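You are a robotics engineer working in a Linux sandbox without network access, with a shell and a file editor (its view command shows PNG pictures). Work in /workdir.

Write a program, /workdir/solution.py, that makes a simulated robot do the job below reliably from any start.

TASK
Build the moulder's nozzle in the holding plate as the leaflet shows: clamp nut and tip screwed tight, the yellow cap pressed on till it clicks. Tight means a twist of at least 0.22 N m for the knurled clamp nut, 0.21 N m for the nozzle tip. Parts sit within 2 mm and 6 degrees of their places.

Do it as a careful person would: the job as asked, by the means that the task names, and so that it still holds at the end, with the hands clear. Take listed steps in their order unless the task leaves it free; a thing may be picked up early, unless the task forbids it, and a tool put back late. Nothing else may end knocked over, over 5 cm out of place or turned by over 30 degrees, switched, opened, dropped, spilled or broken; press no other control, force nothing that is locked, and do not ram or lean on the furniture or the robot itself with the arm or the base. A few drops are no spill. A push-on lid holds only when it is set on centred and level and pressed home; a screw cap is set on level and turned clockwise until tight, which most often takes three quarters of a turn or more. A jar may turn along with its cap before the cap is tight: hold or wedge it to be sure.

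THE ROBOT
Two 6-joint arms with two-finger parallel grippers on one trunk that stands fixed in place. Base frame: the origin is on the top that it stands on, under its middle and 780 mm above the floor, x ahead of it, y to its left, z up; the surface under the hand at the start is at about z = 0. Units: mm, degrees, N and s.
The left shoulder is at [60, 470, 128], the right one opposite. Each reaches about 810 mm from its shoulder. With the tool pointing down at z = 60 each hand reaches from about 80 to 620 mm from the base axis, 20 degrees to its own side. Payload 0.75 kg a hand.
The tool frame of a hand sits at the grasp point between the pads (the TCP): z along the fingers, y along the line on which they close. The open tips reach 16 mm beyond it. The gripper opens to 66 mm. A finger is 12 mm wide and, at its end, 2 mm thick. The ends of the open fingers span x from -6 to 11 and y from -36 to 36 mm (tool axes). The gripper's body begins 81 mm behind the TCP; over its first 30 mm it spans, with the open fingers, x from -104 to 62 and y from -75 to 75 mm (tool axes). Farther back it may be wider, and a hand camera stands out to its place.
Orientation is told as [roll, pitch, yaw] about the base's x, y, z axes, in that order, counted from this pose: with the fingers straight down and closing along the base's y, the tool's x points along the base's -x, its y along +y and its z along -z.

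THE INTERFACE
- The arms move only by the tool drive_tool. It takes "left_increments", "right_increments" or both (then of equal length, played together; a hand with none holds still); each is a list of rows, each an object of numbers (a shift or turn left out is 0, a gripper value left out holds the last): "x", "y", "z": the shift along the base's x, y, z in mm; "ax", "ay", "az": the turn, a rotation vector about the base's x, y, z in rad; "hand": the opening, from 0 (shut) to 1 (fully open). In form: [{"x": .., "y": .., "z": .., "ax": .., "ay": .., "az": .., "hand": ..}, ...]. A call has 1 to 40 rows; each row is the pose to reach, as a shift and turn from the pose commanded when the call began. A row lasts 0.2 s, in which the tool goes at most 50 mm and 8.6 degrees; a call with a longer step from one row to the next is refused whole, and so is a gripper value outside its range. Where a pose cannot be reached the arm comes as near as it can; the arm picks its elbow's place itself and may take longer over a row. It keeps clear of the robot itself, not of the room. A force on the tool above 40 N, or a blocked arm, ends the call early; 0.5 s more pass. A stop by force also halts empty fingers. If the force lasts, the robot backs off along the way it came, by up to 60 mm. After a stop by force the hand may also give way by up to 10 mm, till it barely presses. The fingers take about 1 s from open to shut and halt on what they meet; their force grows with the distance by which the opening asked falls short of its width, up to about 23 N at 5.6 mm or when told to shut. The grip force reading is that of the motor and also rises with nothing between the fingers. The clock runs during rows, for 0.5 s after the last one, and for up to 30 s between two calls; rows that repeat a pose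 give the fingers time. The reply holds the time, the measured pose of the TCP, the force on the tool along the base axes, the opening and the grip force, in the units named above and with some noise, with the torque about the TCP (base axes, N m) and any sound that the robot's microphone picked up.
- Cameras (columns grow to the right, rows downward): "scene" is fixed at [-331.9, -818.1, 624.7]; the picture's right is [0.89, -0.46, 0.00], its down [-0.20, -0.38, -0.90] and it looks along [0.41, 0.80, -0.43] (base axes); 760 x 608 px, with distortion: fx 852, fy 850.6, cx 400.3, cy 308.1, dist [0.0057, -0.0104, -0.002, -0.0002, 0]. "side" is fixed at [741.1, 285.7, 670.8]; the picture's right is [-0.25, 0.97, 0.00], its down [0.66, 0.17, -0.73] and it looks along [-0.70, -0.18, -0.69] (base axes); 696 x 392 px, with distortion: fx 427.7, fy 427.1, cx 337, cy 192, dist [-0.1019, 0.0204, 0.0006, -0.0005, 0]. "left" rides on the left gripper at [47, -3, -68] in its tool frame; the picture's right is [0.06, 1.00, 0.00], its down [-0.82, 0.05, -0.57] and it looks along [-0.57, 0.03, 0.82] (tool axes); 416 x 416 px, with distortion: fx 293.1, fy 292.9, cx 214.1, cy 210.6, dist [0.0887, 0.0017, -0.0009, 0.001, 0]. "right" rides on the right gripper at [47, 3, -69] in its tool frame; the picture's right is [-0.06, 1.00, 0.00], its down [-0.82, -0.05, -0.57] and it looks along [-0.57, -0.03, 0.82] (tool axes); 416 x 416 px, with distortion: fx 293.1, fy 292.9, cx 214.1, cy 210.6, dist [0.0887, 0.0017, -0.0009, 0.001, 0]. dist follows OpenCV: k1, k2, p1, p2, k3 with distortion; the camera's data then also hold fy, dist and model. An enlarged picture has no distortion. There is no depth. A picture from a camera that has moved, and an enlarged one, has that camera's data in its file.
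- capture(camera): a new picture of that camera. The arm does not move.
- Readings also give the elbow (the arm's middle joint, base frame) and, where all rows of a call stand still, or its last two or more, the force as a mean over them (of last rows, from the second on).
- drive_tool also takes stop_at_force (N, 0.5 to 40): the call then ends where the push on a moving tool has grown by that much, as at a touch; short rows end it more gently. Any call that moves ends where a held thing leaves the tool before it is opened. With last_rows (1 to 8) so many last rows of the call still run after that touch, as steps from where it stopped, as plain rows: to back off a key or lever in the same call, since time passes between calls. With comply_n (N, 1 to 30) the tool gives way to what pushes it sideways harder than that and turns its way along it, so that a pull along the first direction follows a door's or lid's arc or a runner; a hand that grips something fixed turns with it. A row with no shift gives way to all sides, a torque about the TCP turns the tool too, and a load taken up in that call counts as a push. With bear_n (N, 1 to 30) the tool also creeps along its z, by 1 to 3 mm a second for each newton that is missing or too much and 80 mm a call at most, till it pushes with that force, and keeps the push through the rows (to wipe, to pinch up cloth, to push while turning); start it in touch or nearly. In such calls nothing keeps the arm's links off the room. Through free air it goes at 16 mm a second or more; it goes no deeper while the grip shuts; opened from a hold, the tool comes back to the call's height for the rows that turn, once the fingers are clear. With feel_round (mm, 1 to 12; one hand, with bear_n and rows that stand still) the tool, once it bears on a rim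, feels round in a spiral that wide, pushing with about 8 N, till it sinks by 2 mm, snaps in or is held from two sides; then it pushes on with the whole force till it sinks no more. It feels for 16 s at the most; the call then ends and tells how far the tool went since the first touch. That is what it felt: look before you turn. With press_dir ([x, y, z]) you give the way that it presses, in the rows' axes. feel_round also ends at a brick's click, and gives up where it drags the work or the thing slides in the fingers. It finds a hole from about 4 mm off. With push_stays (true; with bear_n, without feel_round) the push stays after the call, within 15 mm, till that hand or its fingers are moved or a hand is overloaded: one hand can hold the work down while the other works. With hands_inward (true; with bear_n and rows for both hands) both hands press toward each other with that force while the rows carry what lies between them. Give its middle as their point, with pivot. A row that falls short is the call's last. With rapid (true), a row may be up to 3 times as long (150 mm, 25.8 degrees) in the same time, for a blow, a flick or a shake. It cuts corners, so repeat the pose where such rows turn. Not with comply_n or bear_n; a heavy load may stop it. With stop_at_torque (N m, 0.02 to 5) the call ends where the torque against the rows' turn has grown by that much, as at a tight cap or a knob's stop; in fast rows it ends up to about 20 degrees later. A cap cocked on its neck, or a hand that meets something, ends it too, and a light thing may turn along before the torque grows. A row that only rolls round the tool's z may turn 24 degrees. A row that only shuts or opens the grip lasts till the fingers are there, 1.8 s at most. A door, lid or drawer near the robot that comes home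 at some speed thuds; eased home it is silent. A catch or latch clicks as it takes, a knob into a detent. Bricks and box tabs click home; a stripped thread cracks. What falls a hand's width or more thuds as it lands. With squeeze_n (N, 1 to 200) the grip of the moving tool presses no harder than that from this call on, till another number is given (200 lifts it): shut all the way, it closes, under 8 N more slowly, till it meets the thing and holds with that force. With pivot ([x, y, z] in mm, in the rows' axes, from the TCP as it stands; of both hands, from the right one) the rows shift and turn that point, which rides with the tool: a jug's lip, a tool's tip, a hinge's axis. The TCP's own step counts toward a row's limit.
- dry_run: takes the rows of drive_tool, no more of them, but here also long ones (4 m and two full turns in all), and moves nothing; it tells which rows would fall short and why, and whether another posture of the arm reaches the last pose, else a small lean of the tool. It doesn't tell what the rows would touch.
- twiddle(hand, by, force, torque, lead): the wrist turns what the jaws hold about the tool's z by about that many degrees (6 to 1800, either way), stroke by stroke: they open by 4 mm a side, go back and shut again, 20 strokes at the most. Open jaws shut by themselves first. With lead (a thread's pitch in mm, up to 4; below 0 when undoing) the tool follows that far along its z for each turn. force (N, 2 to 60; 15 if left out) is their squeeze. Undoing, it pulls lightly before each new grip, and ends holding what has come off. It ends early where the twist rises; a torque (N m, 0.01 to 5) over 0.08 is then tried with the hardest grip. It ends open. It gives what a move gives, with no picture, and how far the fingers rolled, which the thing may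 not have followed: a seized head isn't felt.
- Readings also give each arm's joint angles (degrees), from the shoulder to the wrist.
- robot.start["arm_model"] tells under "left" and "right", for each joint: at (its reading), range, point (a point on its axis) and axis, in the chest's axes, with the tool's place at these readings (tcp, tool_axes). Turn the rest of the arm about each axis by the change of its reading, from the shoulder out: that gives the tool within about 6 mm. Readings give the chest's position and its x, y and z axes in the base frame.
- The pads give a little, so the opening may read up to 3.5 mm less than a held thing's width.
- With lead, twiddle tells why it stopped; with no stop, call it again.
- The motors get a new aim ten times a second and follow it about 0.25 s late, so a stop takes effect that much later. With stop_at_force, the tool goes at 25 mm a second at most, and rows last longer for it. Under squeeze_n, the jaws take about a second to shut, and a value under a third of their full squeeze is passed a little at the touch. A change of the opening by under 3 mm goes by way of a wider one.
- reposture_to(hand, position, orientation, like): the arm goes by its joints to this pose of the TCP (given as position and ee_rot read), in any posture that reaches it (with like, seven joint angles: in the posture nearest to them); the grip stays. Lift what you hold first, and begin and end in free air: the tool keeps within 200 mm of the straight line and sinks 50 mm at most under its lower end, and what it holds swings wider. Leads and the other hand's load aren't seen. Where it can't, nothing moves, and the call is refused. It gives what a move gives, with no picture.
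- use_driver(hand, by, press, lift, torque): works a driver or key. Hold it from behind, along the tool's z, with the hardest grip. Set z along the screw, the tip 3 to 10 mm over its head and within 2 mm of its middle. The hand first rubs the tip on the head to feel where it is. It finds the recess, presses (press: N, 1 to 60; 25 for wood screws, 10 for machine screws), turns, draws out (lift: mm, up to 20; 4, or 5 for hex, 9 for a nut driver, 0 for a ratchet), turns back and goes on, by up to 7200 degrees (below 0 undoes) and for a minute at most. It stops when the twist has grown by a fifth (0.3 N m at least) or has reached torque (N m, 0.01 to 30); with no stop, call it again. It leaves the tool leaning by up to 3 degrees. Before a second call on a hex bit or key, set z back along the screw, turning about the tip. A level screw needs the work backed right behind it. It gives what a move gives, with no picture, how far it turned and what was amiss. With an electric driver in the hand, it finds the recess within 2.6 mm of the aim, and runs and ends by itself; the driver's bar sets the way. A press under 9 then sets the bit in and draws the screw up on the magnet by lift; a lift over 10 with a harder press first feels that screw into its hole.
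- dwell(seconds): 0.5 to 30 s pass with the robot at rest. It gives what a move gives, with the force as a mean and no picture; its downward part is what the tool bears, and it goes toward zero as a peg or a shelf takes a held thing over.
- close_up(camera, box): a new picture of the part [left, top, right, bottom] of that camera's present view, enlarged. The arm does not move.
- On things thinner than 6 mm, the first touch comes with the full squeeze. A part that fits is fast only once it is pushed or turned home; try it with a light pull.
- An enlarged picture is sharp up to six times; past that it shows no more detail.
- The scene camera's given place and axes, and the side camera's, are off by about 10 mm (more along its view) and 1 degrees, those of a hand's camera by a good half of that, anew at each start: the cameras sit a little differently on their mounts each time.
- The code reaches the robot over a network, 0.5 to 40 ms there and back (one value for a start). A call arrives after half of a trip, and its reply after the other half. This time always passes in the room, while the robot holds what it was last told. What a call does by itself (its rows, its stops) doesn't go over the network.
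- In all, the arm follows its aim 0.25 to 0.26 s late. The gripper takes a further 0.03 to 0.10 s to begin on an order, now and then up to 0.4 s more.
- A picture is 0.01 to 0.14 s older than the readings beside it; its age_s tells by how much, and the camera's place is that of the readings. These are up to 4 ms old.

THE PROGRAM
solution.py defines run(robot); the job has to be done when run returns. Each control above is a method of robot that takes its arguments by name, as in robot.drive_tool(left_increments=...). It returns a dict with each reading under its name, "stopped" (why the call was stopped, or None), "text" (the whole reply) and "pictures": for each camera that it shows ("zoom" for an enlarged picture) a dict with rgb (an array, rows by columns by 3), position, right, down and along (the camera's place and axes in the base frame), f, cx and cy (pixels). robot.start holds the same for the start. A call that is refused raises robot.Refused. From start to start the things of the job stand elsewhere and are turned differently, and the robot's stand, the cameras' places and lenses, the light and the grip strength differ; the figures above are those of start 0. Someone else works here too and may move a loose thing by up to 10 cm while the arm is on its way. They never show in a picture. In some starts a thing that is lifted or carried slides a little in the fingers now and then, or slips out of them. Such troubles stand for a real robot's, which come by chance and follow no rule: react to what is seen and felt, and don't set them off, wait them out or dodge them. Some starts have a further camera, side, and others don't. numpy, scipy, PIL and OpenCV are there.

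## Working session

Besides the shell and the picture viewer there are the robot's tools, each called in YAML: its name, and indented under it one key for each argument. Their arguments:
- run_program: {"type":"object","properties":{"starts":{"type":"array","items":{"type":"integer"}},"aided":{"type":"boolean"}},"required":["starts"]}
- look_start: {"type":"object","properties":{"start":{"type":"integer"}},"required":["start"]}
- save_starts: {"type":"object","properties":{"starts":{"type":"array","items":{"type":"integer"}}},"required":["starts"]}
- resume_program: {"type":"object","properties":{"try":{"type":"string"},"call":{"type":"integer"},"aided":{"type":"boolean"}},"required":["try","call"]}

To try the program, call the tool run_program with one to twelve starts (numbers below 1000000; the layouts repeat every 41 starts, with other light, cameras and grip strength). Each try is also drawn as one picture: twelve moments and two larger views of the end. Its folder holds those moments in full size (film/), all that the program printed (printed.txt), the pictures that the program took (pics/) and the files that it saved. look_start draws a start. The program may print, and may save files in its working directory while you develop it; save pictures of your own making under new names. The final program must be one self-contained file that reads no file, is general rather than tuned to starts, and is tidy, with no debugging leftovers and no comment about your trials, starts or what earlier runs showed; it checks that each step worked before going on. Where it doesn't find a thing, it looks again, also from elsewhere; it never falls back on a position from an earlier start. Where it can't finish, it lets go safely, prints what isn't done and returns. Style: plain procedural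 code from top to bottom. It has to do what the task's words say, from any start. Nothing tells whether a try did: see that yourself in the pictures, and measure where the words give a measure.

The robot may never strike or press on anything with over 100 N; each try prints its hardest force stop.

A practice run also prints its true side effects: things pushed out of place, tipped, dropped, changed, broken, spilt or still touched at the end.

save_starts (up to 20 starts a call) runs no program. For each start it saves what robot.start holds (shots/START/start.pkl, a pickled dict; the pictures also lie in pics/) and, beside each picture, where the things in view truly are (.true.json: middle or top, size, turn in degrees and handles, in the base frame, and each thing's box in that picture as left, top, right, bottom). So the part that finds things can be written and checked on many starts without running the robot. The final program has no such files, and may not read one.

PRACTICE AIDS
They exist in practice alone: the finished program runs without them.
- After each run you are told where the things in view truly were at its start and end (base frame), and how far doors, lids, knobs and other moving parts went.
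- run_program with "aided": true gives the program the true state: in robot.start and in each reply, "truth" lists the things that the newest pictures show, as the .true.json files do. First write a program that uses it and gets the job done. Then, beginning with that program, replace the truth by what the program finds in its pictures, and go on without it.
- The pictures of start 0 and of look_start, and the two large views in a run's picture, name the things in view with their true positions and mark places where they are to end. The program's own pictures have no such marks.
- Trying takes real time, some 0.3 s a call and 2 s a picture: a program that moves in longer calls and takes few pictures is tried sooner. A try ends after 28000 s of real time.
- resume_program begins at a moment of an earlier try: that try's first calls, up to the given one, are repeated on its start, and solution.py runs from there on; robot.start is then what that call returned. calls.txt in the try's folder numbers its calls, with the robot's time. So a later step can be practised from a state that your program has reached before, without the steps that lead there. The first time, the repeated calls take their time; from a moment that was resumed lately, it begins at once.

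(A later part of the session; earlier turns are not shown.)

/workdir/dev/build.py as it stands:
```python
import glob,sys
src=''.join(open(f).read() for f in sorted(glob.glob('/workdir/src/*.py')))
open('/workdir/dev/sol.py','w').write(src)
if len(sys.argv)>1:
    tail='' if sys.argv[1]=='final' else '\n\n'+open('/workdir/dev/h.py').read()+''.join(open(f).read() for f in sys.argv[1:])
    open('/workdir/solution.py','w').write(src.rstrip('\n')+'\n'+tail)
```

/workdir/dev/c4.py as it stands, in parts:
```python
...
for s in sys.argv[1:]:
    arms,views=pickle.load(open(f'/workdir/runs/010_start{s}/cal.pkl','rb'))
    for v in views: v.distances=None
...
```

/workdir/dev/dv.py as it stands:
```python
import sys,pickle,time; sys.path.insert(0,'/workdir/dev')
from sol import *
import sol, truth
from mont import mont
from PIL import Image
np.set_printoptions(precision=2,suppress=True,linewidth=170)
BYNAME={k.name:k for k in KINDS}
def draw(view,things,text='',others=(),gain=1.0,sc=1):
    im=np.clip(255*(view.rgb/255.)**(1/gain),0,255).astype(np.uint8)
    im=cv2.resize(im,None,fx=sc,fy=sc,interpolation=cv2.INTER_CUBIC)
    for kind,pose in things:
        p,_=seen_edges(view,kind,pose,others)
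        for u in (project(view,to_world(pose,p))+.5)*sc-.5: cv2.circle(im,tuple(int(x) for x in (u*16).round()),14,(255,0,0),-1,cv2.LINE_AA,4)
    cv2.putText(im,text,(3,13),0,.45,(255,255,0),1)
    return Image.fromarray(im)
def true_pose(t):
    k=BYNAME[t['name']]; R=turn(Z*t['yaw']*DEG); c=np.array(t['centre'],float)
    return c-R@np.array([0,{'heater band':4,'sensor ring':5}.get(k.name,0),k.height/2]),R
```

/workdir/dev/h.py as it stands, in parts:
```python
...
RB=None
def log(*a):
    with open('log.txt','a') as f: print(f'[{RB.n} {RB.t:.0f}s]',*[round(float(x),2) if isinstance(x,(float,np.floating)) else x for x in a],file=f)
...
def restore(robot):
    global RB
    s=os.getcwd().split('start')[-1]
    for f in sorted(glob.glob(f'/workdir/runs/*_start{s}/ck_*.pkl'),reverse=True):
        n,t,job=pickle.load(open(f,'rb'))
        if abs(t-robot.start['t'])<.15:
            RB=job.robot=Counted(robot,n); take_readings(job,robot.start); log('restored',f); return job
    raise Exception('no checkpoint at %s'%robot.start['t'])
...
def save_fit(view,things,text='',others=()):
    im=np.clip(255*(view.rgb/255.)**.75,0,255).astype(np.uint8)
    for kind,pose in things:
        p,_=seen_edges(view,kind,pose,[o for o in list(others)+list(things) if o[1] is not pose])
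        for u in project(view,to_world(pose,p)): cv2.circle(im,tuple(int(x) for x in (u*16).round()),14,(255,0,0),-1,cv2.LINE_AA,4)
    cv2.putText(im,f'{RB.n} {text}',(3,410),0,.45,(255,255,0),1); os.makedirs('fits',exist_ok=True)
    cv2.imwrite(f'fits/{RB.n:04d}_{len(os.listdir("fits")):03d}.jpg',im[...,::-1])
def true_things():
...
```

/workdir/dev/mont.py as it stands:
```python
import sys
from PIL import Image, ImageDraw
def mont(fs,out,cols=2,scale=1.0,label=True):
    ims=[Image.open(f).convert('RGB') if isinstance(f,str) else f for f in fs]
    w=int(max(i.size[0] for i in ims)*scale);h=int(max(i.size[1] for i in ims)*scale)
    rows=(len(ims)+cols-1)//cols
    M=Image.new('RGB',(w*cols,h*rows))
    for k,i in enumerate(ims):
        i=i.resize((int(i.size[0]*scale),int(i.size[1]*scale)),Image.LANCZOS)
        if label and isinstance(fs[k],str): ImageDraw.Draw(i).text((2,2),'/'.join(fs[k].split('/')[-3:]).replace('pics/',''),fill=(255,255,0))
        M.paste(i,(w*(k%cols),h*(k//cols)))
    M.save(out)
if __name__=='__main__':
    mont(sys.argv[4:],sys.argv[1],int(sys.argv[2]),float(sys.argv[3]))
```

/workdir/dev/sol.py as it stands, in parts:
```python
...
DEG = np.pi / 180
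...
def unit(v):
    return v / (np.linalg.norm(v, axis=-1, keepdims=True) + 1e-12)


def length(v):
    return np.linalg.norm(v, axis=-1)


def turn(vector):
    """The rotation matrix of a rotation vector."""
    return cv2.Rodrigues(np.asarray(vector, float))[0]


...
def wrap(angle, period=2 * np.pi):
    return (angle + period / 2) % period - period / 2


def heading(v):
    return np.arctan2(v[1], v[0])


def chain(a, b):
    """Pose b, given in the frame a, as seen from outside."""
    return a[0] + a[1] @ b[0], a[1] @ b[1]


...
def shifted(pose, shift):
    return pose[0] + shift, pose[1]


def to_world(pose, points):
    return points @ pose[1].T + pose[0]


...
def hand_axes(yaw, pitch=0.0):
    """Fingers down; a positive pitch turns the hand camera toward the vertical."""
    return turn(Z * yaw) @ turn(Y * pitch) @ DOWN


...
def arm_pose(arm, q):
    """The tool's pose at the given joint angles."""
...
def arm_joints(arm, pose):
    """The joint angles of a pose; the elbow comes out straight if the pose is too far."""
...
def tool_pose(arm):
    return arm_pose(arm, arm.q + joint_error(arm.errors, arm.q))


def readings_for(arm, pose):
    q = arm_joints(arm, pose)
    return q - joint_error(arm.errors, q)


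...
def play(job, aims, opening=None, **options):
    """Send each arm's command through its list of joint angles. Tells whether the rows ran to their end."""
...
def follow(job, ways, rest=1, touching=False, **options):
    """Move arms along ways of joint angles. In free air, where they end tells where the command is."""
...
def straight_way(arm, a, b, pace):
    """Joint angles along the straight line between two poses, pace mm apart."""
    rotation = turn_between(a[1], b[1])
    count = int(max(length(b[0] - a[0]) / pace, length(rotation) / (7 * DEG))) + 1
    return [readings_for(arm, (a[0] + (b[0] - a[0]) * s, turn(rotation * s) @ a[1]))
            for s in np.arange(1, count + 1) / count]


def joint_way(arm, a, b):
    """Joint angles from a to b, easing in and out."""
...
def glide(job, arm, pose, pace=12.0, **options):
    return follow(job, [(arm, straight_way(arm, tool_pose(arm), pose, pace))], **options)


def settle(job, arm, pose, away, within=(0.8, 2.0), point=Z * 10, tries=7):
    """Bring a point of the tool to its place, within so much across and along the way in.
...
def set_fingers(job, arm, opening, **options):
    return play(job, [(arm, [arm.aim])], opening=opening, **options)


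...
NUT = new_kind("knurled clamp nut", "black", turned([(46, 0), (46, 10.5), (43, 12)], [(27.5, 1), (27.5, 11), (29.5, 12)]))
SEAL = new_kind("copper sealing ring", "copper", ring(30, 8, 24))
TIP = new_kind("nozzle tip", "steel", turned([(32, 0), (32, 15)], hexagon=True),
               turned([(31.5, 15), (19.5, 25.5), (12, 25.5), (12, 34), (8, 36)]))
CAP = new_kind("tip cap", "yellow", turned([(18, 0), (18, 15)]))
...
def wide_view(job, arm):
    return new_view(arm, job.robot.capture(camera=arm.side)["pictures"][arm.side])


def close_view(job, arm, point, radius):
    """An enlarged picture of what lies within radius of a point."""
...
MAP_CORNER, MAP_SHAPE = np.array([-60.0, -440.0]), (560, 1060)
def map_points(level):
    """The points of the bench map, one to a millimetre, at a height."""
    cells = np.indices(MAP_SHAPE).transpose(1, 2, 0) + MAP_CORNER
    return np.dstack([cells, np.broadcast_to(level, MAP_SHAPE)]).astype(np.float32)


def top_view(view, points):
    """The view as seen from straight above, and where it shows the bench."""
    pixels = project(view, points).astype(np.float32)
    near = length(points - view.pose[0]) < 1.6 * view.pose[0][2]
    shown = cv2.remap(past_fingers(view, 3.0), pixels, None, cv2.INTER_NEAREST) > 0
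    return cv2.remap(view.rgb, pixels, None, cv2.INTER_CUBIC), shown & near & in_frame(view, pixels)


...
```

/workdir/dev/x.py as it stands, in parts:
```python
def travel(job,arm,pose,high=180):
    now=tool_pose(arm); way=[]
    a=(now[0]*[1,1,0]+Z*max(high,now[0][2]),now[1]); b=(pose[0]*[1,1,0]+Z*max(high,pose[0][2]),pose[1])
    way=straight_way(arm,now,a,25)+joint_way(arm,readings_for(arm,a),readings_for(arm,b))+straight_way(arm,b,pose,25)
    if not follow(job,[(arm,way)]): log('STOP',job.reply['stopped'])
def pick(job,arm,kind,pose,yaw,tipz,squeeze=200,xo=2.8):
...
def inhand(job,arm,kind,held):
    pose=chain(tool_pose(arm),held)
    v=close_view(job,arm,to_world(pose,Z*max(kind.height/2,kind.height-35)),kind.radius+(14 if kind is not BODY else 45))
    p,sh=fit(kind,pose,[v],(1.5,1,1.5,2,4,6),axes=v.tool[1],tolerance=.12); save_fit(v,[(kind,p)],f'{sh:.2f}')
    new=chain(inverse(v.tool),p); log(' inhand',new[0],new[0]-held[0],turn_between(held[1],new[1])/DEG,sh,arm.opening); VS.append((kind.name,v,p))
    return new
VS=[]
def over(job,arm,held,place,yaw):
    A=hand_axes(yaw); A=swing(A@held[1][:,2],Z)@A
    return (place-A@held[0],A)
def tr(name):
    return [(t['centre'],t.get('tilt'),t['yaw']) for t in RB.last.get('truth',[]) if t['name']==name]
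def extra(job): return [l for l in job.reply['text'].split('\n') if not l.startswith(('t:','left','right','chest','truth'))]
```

```bash
cd /workdir && D=$(ls -d runs/* | tail -1); cut -c1-400 $D/log.txt
```

```text
[282 431s] restored /workdir/runs/016_start3/ck_282.pkl
[285 438s] grip 45.1 [ -0.19   0.18 129.53]
[291 449s] [(-91, 0.08), (-31, 0.05), (30, 0.03), (90, 0.03), (150, 0.03)] [([302.0, 14.0, 127.0], 0, -87.0)] [([302.0, 14.0, 16.0], 0, -180.0)] [  0.92   1.17 127.81]
[294 460s] grip 43.5 [  0.4    0.86 127.54]
[300 470s] [(-91, -0.01), (-31, 0.06), (30, 0.0), (90, 0.08), (150, 0.01)] [([303.0, 15.0, 126.0], 1, -28.0)] [([302.0, 14.0, 16.0], 0, -180.0)] [  1.23   1.37 126.08]
[303 481s] grip 42.8 [  1.66   1.29 129.34]
[309 492s] [(-91, 0.07), (-31, 0.05), (30, 0.02), (90, 0.08), (150, 0.06)] [([303.0, 14.0, 124.0], 1, 42.0)] [([302.0, 14.0, 16.0], 0, -180.0)] [ -1.19   2.44 128.16]
[312 502s] grip 43.0 [  0.51   0.18 128.34]
[317 513s] ['stopped in row 4 (left hand): the torque grew by the amount asked; the commanded pose is now the measured one']
[318 513s] [(-92, 0.07), (-31, 0.07), (30, 0.04), (90, 0.04), (110, -0.07)] [([302.0, 13.0, 123.0], 0, 175.0)] [([302.0, 14.0, 16.0], 0, -180.0)] [  1.9    0.28 130.35]
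[319 514s] CHECKPOINT snug
[321 515s] 112.59 110.57 0.18 [] [([302.0, 13.0, 123.0], 0, 174.0)] [([302.0, 14.0, 16.0], 0, -180.0)] [([302.0, 14.0, 84.0], 0, -63.0)] [-174.0, -179.0, -180.0]
[323 516s] 115.59 112.08 0.39 [] [([302.0, 14.0, 123.0], 0, 174.0)] [([302.0, 14.0, 16.0], 0, -180.0)] [([302.0, 14.0, 84.0], 0, -63.0)] [-175.0, -180.0, -180.0]
[325 517s] 118.59 115.67 0.34 [] [([302.0, 14.0, 123.0], 0, 174.0)] [([302.0, 14.0, 16.0], 0, -180.0)] [([302.0, 14.0, 84.0], 0, -63.0)] [-175.0, -180.0, -180.0]
[327 518s] 121.59 119.07 0.31 [] [([302.0, 14.0, 123.0], 0, 174.0)] [([302.0, 14.0, 16.0], 0, -180.0)] [([302.0, 14.0, 84.0], 0, -63.0)] [-175.0, -180.0, -180.0]
[329 519s] 124.59 122.2 0.28 [] [([302.0, 14.0, 123.0], 0, 174.0)] [([302.0, 14.0, 16.0], 0, -180.0)] [([302.0, 14.0, 84.0], 0, -63.0)] [-175.0, -179.0, -180.0]
[331 520s] 127.59 126.31 0.09 [] [([302.0, 15.0, 123.0], 1, 175.0)] [([302.0, 14.0, 16.0], 0, -180.0)] [([302.0, 14.0, 84.0], 1, -63.0)] [-174.0, -179.0, -180.0]
[333 522s] 130.59 129.05 0.14 [] [([302.0, 15.0, 123.0], 1, 175.0)] [([302.0, 14.0, 16.0], 0, -180.0)] [([302.0, 14.0, 84.0], 1, -63.0)] [-174.0, -179.0, -180.0]
[335 523s] 133.59 131.81 0.2 [] [([301.0, 15.0, 123.0], 1, 175.0)] [([302.0, 14.0, 16.0], 0, -180.0)] [([302.0, 15.0, 84.0], 1, -63.0)] [-174.0, -179.0, -180.0]
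[337 524s] 136.59 134.35 0.25 [] [([301.0, 15.0, 124.0], 1, 175.0)] [([302.0, 14.0, 16.0], 0, -180.0)] [([302.0, 15.0, 84.0], 1, -63.0)] [-174.0, -179.0, -180.0]
[339 525s] 139.59 137.21 0.25 [] [([301.0, 16.0, 124.0], 1, 175.0)] [([302.0, 14.0, 16.0], 0, -180.0)] [([302.0, 15.0, 84.0], 1, -63.0)] [-174.0, -179.0, -180.0]
```

View /workdir/dev/m2.png

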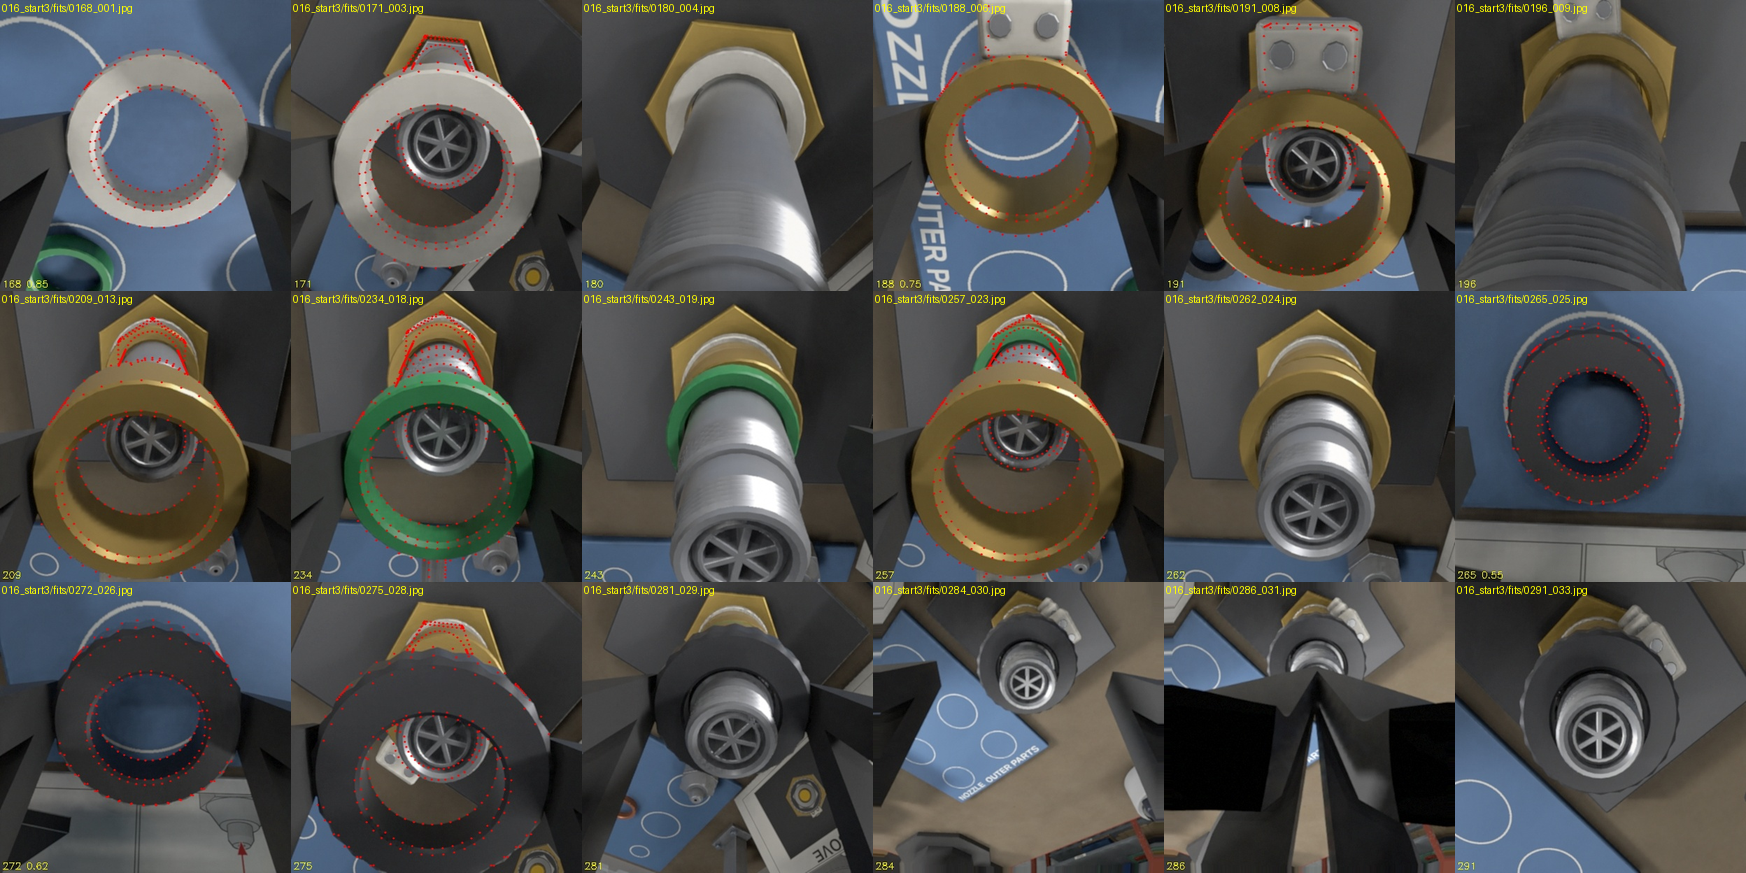

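```bash
cd /workdir && cat > dev/t_e5.py <<'EOF'
def roll(job,arm,by,step=8,sink=0,**k):
    n=int(np.ceil(abs(by)/step)); p=arm_pose(arm,arm.aim)
    return play(job,[(arm,[arm_joints(arm,shifted(p,-Z*sink*(i+1)/n))+np.eye(6)[5]*by*DEG*(i+1)/n for i in range(n)])],**k)
def screw(job,arm,kind,b):
    stop=False; back=np.floor((arm.q[5]/DEG+160)/60)*60
    for s in range(9):
        set_fingers(job,arm,60); roll(job,arm,-back); set_fingers(job,arm,0,squeeze_n=9); log('grip',arm.opening,tool_pose(arm)[0]-b[0]); back=240
        ok=roll(job,arm,240,sink=1.,stop_at_torque=.13); tq=job.reply['left_torque'][2]; e=extra(job)
        v=wide_view(job,arm); log(tq,e,arm.opening,tr(kind.name),tool_pose(arm)[0]-b[0])
        if not ok or tq>.15: break
    set_fingers(job,arm,0,squeeze_n=200)
    for k in range(12):
        roll(job,arm,2,step=1); tq=job.reply['left_torque'][2]; e=extra(job); v=wide_view(job,arm); log(arm.aim[5]/DEG,arm.q[5]/DEG,tq,arm.opening,e,tr(kind.name),tr('holding plate'),tr('nozzle body'),[t[2] for t in tr('heater band')])
        if tq>.7: break
    roll(job,arm,-4); set_fingers(job,arm,60); glide(job,arm,(tool_pose(arm)[0]*[1,1,0]+[0,0,200],tool_pose(arm)[1]))
def around_views(job,arm,name,pt,rad):
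    for yaw,pitch,d in ((-1,-.5,150),(-.3,-.5,150),(-1.7,-.5,150)):
        A=hand_axes(yaw,pitch); cam=A@arm.mount[1]; p=pt-d*(cam@unit(np.array([0,-.35,1])))-A@arm.mount[0]
        follow(job,[(arm,joint_way(arm,arm.q,readings_for(arm,(p,A))))]); v=close_view(job,arm,pt,rad); VS.append((name,v,None)); save_fit(v,[])
def run(robot):
    job=restore(robot); L,R=job.arms; arm=L; b=job.body; T=true_things(); get=lambda k:[p for kk,p in T if kk is k]
    screw(job,arm,NUT,b)
    top=b[0]+[.5,1,0]
    for kind,pose,mouth,tipz,deep in ((SEAL,get(SEAL)[0],128,2.5,16),(TIP,get(TIP)[0],128,4,3),(CAP,get(CAP)[0],154,5,2)):
        y0=0
        if kind is TIP: y0=wrap(heading(pose[1][:,1]),np.pi/3)
        xo=0 if kind is TIP else 2.8
        if tool_pose(L)[0][1]<200: travel(job,L,(np.array([250,400,200.]),hand_axes(0)))
        held=pick(job,R,kind,pose,y0,tipz); spot=np.array([160,30,0.]); g=over(job,R,held,spot+10*Z,y0); travel(job,R,g,185)
        follow(job,[(R,straight_way(R,g,shifted(g,-10.5*Z),3))],touching=True); pose=chain(tool_pose(R),held); set_fingers(job,R,60); travel(job,R,(np.array([280,-330,200.]),hand_axes(0)))
        held=pick(job,arm,kind,pose,y0,tipz,xo=xo)
        g=over(job,arm,held,top+Z*(mouth+14),-1.); travel(job,arm,g,180)
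        held=inhand(job,arm,kind,held)
        g=over(job,arm,held,top+Z*(mouth+3.5),-1.); glide(job,arm,g,4); n=RB.n
        log(' settle',settle(job,arm,g,Z*10,point=held[0]),RB.n-n,to_world(tool_pose(arm),held[0])-top)
        follow(job,[(arm,straight_way(arm,g,shifted(g,-Z*(3.5+deep)),3))],touching=True); log(' down',to_world(tool_pose(arm),held[0])-top,arm.force,extra(job))
        if kind is not SEAL:
            play(job,[(arm,[arm.aim]*8)],bear_n=5); log(' bear',to_world(tool_pose(arm),held[0])-top,arm.force,extra(job))
            v=close_view(job,arm,b[0]+Z*130,40); save_fit(v,[]); log(' ',tr(kind.name)); arm.aim=arm.q
        if kind is TIP: screw(job,arm,TIP,b)
        if kind is CAP:
            for f in (10,15,20,25):
                play(job,[(arm,[arm.aim]*12)],bear_n=f); log(' bear',f,to_world(tool_pose(arm),held[0])-top,arm.force,extra(job),[k for k in job.reply if not k.startswith(('left','right'))])
                v=close_view(job,arm,b[0]+Z*150,40); save_fit(v,[]); log(' ',tr(kind.name)); arm.aim=arm.q
        set_fingers(job,arm,60); log(' open',extra(job))
        glide(job,arm,(g[0]*[1,1,0]+[0,0,205],tool_pose(arm)[1]),12)
        around_views(job,arm,'stack '+kind.name,b[0]+Z*110,65); log(' ',tr(kind.name))
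        pickle.dump(VS,open('vs.pkl','wb'))
    travel(job,L,(np.array([250,400,200.]),hand_axes(0)))
EOF
python3 dev/build.py dev/x.py dev/t_e5.py
```

```text
(no output)
```

resume_program:
  try: "016_start3"
  call: 282
  aided: true

```text
start 3: the program ran to its end; ended at 896 s after 253 calls; force stops 0; side effects: none; picture: runs/018_start3/film.png
truly, at the start (base frame, mm): holding plate middle [302.0, 14.0, 16.0], turned -180.0 degrees; nozzle body middle [176.0, -218.0, 72.0], turned -71.0 degrees; melt filter middle [81.0, 212.0, 8.0], turned -91.0 degrees; mixing element middle [98.0, 158.0, 9.0], turned -62.0 degrees; mixing element middle [31.0, -101.0, 9.0], turned 136.0 degrees; mixing element middle [219.0, -171.0, 17.0], turned 73.0 degrees; mixing element middle [235.0, -108.0, 17.0], turned 2.0 degrees; insulating ring middle [223.0, 172.0, 13.0], turned 125.0 degrees; heater band middle [216.0, 243.0, 18.0], turned 0.0 degrees; heater band middle [230.0, 345.0, 10.0], turned -142.0 degrees; sensor ring middle [290.0, 139.0, 13.0], turned 180.0 degrees; heater band middle [323.0, 251.0, 18.0], turned -119.0 degrees; copper sealing ring middle [302.0, -188.0, 12.0], turned -4.0 degrees; knurled clamp nut middle [360.0, 145.0, 14.0], turned -90.0 degrees; nozzle tip middle [347.0, -104.0, 26.0], turned 18.0 degrees; tip cap middle [254.0, -270.0, 16.0], turned -80.0 degrees
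truly, at the end (base frame, mm): holding plate middle [302.0, 14.0, 16.0], turned -180.0 degrees; nozzle body middle [302.0, 14.0, 84.0], turned -60.0 degrees; insulating ring middle [302.0, 14.0, 42.0], turned 68.0 degrees; heater band middle [303.0, 8.0, 57.0], turned -175.0 degrees; heater band middle [303.0, 9.0, 77.0], turned 180.0 degrees; sensor ring middle [302.0, 8.0, 91.0], turned -177.0 degrees; heater band middle [306.0, 15.0, 106.0], turned -76.0 degrees; copper sealing ring middle [302.0, 13.0, 134.0], turned -58.0 degrees; knurled clamp nut middle [302.0, 14.0, 122.0], turned -162.0 degrees; nozzle tip middle [302.0, 14.0, 156.0], turned -57.0 degrees; tip cap middle [302.0, 14.0, 172.0], turned -132.0 degrees; finished component middle [358.0, -325.0, 27.0], turned -89.0 degrees; upper front blister tray middle [336.0, -391.0, 26.0], turned -90.0 degrees; finished component middle [358.0, -391.0, 27.0], turned -88.0 degrees; finished component middle [315.0, -391.0, 10.0], turned -89.0 degrees; blister tray middle [336.0, -391.0, 9.0], turned -90.0 degrees
truly, parts that move: first left bristle tips slides from 0 (shut) to 28 (open) mm: -0 at the start, -0 to -0 on the way, -0 at the end; first left bristle tuft turns from 0 (shut) to 50 (open) degrees: 0 at the start, 0 to 0 on the way, 0 at the end; second near bristle tuft turns from 0 (shut) to 50 (open) degrees: -0 at the start, -0 to -0 on the way, -0 at the end; first near bristle tuft turns from 0 (shut) to 50 (open) degrees: 0 at the start, 0 to 0 on the way, 0 at the end; first near bristle tips slides from 0 (shut) to 28 (open) mm: -0 at the start, -0 to -0 on the way, -0 at the end
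```

```bash
cd /workdir && D=$(ls -d runs/* | tail -1); cut -c1-260 $D/log.txt | sed 's/\.0\([],)]\)/\1/g' | grep -v "settle True\|seen"; python3 dev/mont.py dev/m2.png 6 0.7 $(ls $D/fits/* | sed -n '5,7p;11,16p;22,30p')
```

```text
[282 431s] restored /workdir/runs/016_start3/ck_282.pkl
[285 438s] grip 44.7 [  0.31   0.99 129.35]
[287 444s] 0.05 [] 43.5 [([302, 14, 127], 0, -32)] [  0.82   1.18 123.76]
[290 454s] grip 45.5 [  0.61   1.28 127.77]
[292 460s] 0.03 [] 45.5 [([302, 15, 126], 1, 89)] [ -0.28   1.29 125.43]
[295 469s] grip 45.2 [  0.35   0.37 125.94]
[297 476s] 0.08 [] 43.8 [([301, 15, 125], 1, -141)] [  1.52   1.18 121.62]
[300 485s] grip 45.5 [  1.32   1.36 124.86]
[302 492s] 0.09 [] 45.5 [([302, 14, 124], 0, -21)] [  0.04   1.06 122.26]
[305 501s] grip 45.2 [  0.46   0.46 124.75]
[307 508s] 0.07 [] 43.7 [([301, 15, 123], 1, 111)] [  1.72   1.75 119.48]
[310 518s] grip 45.4 [  0.38   0.04 122.98]
[312 525s] 0.1 [] 45.4 [([302, 14, 122], 0, -129)] [  1.35   0.67 120.85]
[315 534s] grip 45.3 [  1.25   0.94 122.24]
[317 537s] -0.08 ['stopped in row 5 (left hand): the torque grew by the amount asked; the commanded pose is now the measured one'] 43.3 [([302, 13, 122], 0, -145)] [  0.03  -0.1  118.92]
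[320 539s] -92.9 -93.89 0.06 43.2 [] [([302, 14, 122], 0, -146)] [([302, 14, 16], 0, -180)] [([302, 14, 84], 0, -62)] [-176, 178, -78]
[322 540s] -90.9 -92.45 0.22 43.2 [] [([303, 14, 122], 0, -147)] [([302, 14, 16], 0, -180)] [([302, 14, 84], 0, -63)] [-178, 176, -79]
[324 541s] -88.9 -90.31 0.18 43.2 [] [([303, 14, 122], 0, -149)] [([302, 14, 16], 0, -180)] [([302, 14, 84], 0, -63)] [-178, 176, -79]
[326 542s] -86.9 -88.7 0.24 43.2 [] [([302, 14, 122], 0, -151)] [([302, 14, 16], 0, -180)] [([302, 14, 84], 0, -63)] [-178, 176, -79]
[328 543s] -84.9 -86.92 0.25 43.2 [] [([302, 14, 122], 0, -153)] [([302, 14, 16], 0, -180)] [([302, 14, 84], 0, -63)] [-178, 176, -79]
[330 544s] -82.9 -84.96 0.23 43.2 [] [([302, 14, 122], 0, -155)] [([302, 14, 16], 0, -180)] [([302, 14, 84], 0, -63)] [-178, 176, -79]
[332 545s] -80.9 -83.05 0.32 43.2 [] [([302, 14, 122], 0, -157)] [([302, 14, 16], 0, -180)] [([302, 14, 84], 0, -63)] [-178, 176, -79]
[334 546s] -78.9 -81.21 0.33 43.2 [] [([302, 14, 122], 0, -158)] [([302, 14, 16], 0, -180)] [([302, 14, 84], 0, -63)] [-178, 176, -79]
[336 546s] -76.9 -79.62 0.33 43.2 [] [([302, 13, 122], 0, -160)] [([302, 14, 16], 0, -180)] [([302, 14, 84], 0, -63)] [-178, 176, -79]
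[338 547s] -74.9 -77.72 0.37 43.2 [] [([303, 13, 122], 0, -162)] [([302, 14, 16], 0, -180)] [([302, 13, 84], 0, -63)] [-178, 176, -79]
[340 548s] -72.9 -75.91 0.42 43.2 [] [([302, 14, 122], 0, -164)] [([302, 14, 16], 0, -180)] [([302, 14, 84], 0, -63)] [-178, 176, -79]
[342 549s] -70.9 -74.28 0.46 43.2 [] [([302, 14, 122], 0, -165)] [([302, 14, 16], 0, -180)] [([302, 14, 84], 0, -63)] [-178, 176, -80]
[353 568s]  grip 27.8 33.0
[355 570s]  inhand [ 3.01 -0.03 17.  ] [-1.79 -1.32 -0.77] [-0.29  0.87  0.72] 0.64 27.8
[365 593s]  grip 27.7 33.4
[367 594s]  inhand [ 2.    0.64 19.52] [-0.4   1.6   0.65] [ 0.77 -2.4   0.34] 0.6 27.6
[369 598s]  inhand [ 2.19  0.69 19.11] [ 0.19  0.05 -0.41] [0.73 1.35 0.83] 0.56 27.6
[375 608s]  down [  0.42  -0.36 111.68] [  7.5 -14.9   2.7] []
[376 609s]  open []
[383 618s]   [([302, 13, 134], 0, -59)]
[391 634s]  grip 31.5 32.9
[393 636s]  inhand [ 2.8  -0.13 21.14] [-0.65 -0.37  2.09] [0.37 1.24 3.38] 0.55 31.5
[403 660s]  grip 30.9 32.9
[405 661s]  inhand [ 1.46  0.57 17.67] [ 0.47  1.69 -1.31] [-0.85 -0.82 -1.84] 0.53 30.9
[407 665s]  inhand [ 1.38  0.38 18.38] [-0.08 -0.19  0.71] [0.95 0.2  0.06] 0.47 30.9
[415 677s]  settle False 7 [  0.09  -0.16 134.43]
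[416 678s]  down [ -0.35   0.2  125.69] [  5.4 -10.5  -1.2] []
[417 680s]  bear [  0.3   -0.15 125.74] [  4.9 -10.1   6.3] []
[418 680s]   [([302, 14, 162], 1, -28)]
[421 688s] grip 31.8 [  0.85   0.1  146.01]
[423 694s] 0.05 [] 31.7 [([302, 14, 161], 0, 92)] [  0.28   0.37 144.42]
[426 704s] grip 32.1 [  1.16  -0.09 145.81]
[428 711s] 0.02 [] 32.1 [([302, 14, 160], 0, -147)] [  0.17   0.76 144.47]
[431 722s] grip 32.0 [  1.11   1.2  146.9 ]
[433 728s] 0.01 [] 32.0 [([302, 14, 159], 0, -28)] [ -0.92   0.63 144.09]
[436 738s] grip 32.0 [  0.55   0.67 143.92]
[438 746s] 0.04 [] 31.9 [([302, 14, 158], 0, 93)] [  0.19   0.63 141.51]
[441 756s] grip 32.2 [  0.95   0.49 144.19]
[443 762s] 0.04 [] 32.0 [([302, 14, 157], 0, -148)] [ -0.21   0.42 141.5 ]
[446 773s] grip 31.8 [  0.67   0.06 142.6 ]
[448 780s] 0.09 [] 31.8 [([302, 14, 156], 0, -27)] [  0.58   0.53 141.76]
[451 790s] grip 32.1 [ -0.01  -0.04 141.89]
[453 792s] -0.03 ['stopped in row 5 (left hand): the torque grew by the amount asked; the commanded pose is now the measured one'] 32.6 [([302, 13, 156], 0, -49)] [ -0.94  -1.57 139.84]
[456 794s] -95.33 -97.54 0.23 31.9 [] [([303, 13, 156], 0, -50)] [([302, 14, 16], 0, -180)] [([303, 14, 84], 0, -63)] [-178, 176, -79]
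[458 795s] -93.33 -96.07 0.3 31.9 [] [([303, 13, 156], 0, -51)] [([302, 14, 16], 0, -180)] [([303, 14, 84], 0, -63)] [-178, 176, -79]
[460 796s] -91.33 -94.37 0.39 31.9 [] [([303, 13, 156], 0, -53)] [([302, 14, 16], 0, -180)] [([303, 14, 84], 0, -63)] [-178, 176, -79]
[462 796s] -89.33 -92.54 0.42 31.9 [] [([303, 13, 156], 0, -55)] [([302, 14, 16], 0, -180)] [([303, 14, 84], 0, -63)] [-178, 176, -80]
[464 797s] -87.33 -90.93 0.55 31.9 [] [([303, 13, 156], 1, -56)] [([302, 14, 16], 0, -180)] [([303, 13, 84], 0, -63)] [-178, 176, -80]
[466 798s] -85.33 -89.33 0.61 31.9 [] [([303, 13, 156], 1, -58)] [([302, 14, 16], 0, -180)] [([303, 13, 84], 1, -63)] [-178, 176, -80]
[468 799s] -83.33 -87.73 0.7 32.2 [] [([303, 13, 156], 1, -59)] [([302, 14, 16], 0, -180)] [([303, 13, 84], 1, -63)] [-178, 176, -80]
[470 800s] -81.33 -85.87 0.57 32.1 [] [([303, 13, 156], 1, -59)] [([302, 14, 16], 0, -180)] [([303, 13, 84], 1, -63)] [-178, 176, -80]
[472 801s] -79.33 -83.63 0.6 32.3 [] [([303, 13, 156], 1, -60)] [([302, 14, 16], 0, -180)] [([303, 13, 84], 1, -63)] [-178, 176, -80]
[474 802s] -77.33 -81.47 0.61 32.7 [] [([303, 13, 156], 1, -60)] [([302, 14, 16], 0, -180)] [([303, 13, 84], 1, -63)] [-178, 176, -80]
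[476 803s] -75.33 -79.39 0.62 32.7 [] [([304, 13, 156], 1, -60)] [([302, 14, 16], 0, -180)] [([303, 13, 84], 1, -63)] [-178, 176, -80]
[478 804s] -73.33 -77.41 0.58 33.1 [] [([304, 13, 156], 1, -61)] [([302, 14, 16], 0, -180)] [([303, 13, 84], 1, -63)] [-178, 176, -79]
[482 808s]  open []
[489 818s]   [([302, 14, 156], 0, -58)]
[496 831s]  grip 16.8 33.3
[498 833s]  inhand [ 1.11  0.25 20.4 ] [-1.69 -1.32  1.47] [-0.97 -5.43 -0.19] 0.78 16.8
[510 860s]  grip 16.7 33.7
[512 862s]  inhand [ 1.68  0.61 22.19] [-0.73  0.31  0.14] [ 0.39 -4.24 -1.42] 0.83 16.6
[514 865s]  inhand [ 1.65  0.81 22.95] [-0.03  0.2   0.77] [ -0.3    0.5  -10.01] 0.71 16.6
[516 868s]  down [ -1.58   0.17 151.74] [  8.8 -18.5   5.2] []
[517 870s]  bear [ -0.77   0.41 144.24] [  8.8 -15.8   8.9] []
[518 870s]   [([302, 14, 173], 3, -135)]
[519 873s]  bear 10 [  0.23  -0.39 143.07] [  6.1 -11.5  14.1] ['heard: snap'] ['stopped', 'text', 't', 'chest position', 'chest axes', 'heard', 'truth', 'pictures']
[520 873s]   [([302, 14, 172], 2, -135)]
[521 876s]  bear 15 [  0.33  -0.61 142.87] [ 4.4 -8.2 18.5] [] ['stopped', 'text', 't', 'chest position', 'chest axes', 'truth', 'pictures']
[522 876s]   [([302, 14, 172], 1, -135)]
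[523 879s]  bear 20 [  0.61  -1.04 142.62] [ 3.  -4.8 25.4] [] ['stopped', 'text', 't', 'chest position', 'chest axes', 'truth', 'pictures']
[524 879s]   [([302, 14, 171], 1, -135)]
[525 882s]  bear 25 [  0.75  -1.03 141.3 ] [ 5.  -5.9 29.6] [] ['stopped', 'text', 't', 'chest position', 'chest axes', 'truth', 'pictures']
[526 882s]   [([302, 14, 172], 1, -133)]
[527 883s]  open []
[534 892s]   [([302, 14, 172], 0, -132)]
```

View /workdir/dev/m2.png

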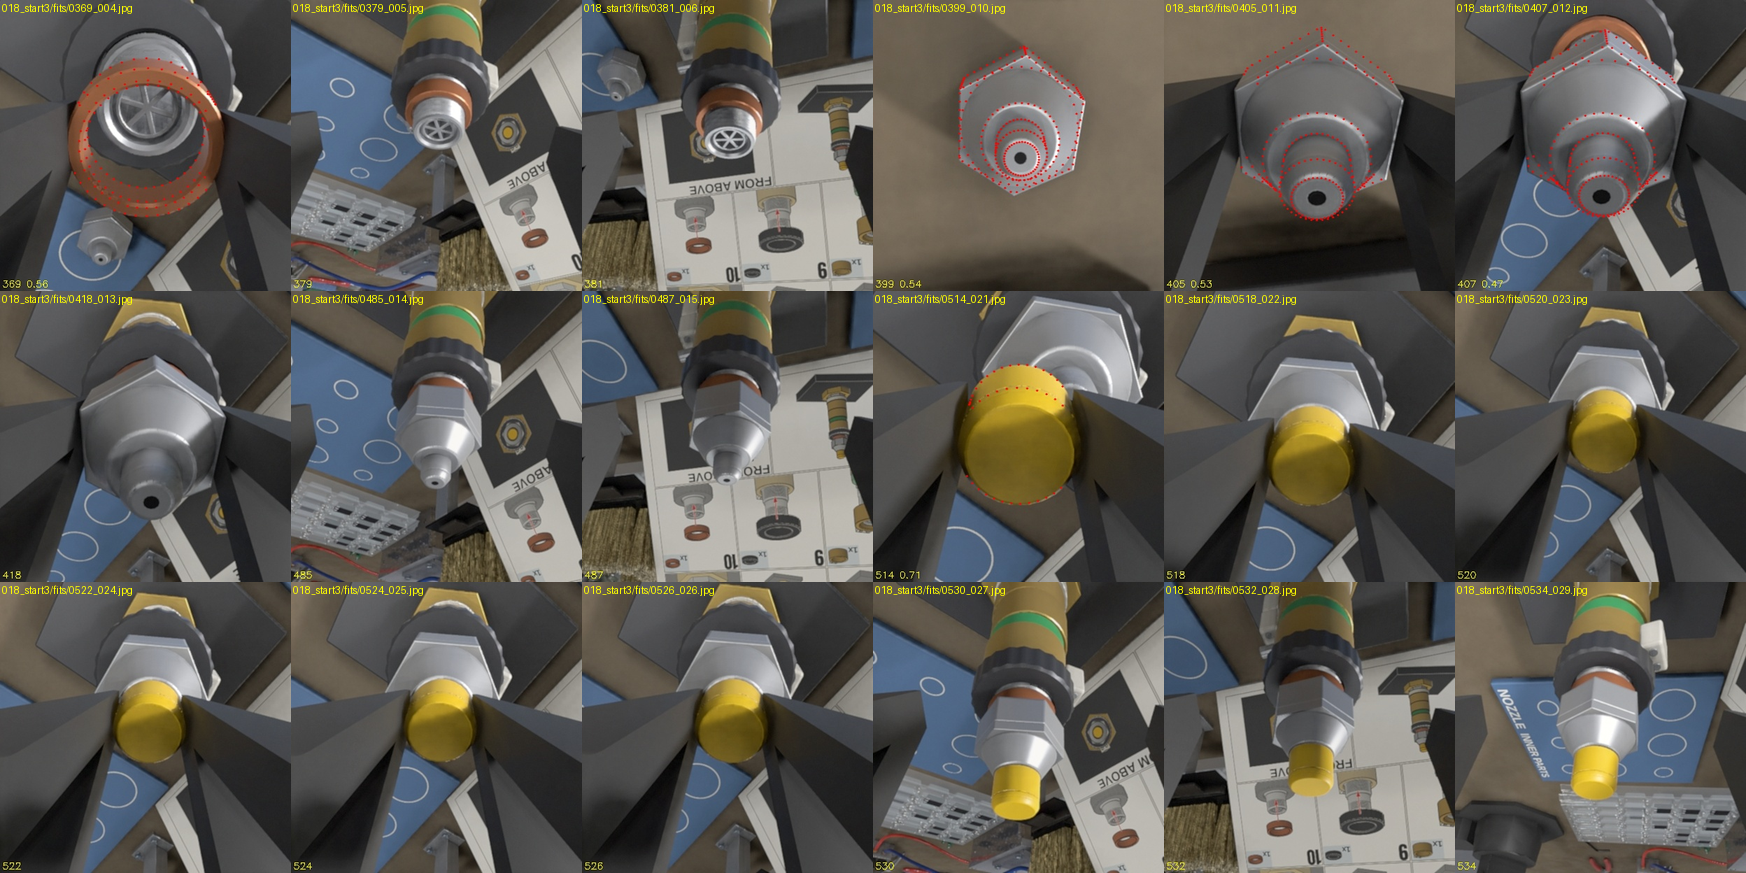

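```bash
cd /workdir
cd dev && python3 build.py && cat > c6.py <<'EOF'
from dv import *
ims=[]
P=map_points(4.)
for s in (0,2,3,4,6,14,15,18):
    arms,views=pickle.load(open(f'/workdir/runs/010_start{s}/cal.pkl','rb'))
    best=np.full(MAP_SHAPE,1e9); out=np.zeros(MAP_SHAPE+(3,),np.uint8)
    for v in views:
        rgb,m=top_view(v,P); d=np.where(m,length((P-v.pose[0])[...,:2]),1e9); k=d<best; out[k]=rgb[k]; best=np.minimum(best,d)
    out=np.uint8(255*(out/255)**.7)
    for x in range(0,500,100): out[int(x-MAP_CORNER[0]),::4]=(255,255,0)
    for y in range(-400,620,100): out[::4,int(y-MAP_CORNER[1])]=(255,255,0)
    cv2.putText(out,str(s),(500,30),0,1,(255,255,255),2); ims.append(Image.fromarray(out))
mont(ims,'m2.png',2,.8)
seen={}
for s in (11,12,28,33):
    for e in pickle.load(open(f'/workdir/runs/007_start{s}/log.pkl','rb'))['log']:
        for t in e['truth'] or []:
            if t['name'] not in BYNAME: seen.setdefault(t['name'],{}).setdefault(s,(t.get('centre'),t.get('size'),t.get('yaw')))
for k,v in seen.items(): print(k,str(v).replace('.0',''))
EOF
python3 c6.py | cut -c1-260
```

```text
(no output)
```

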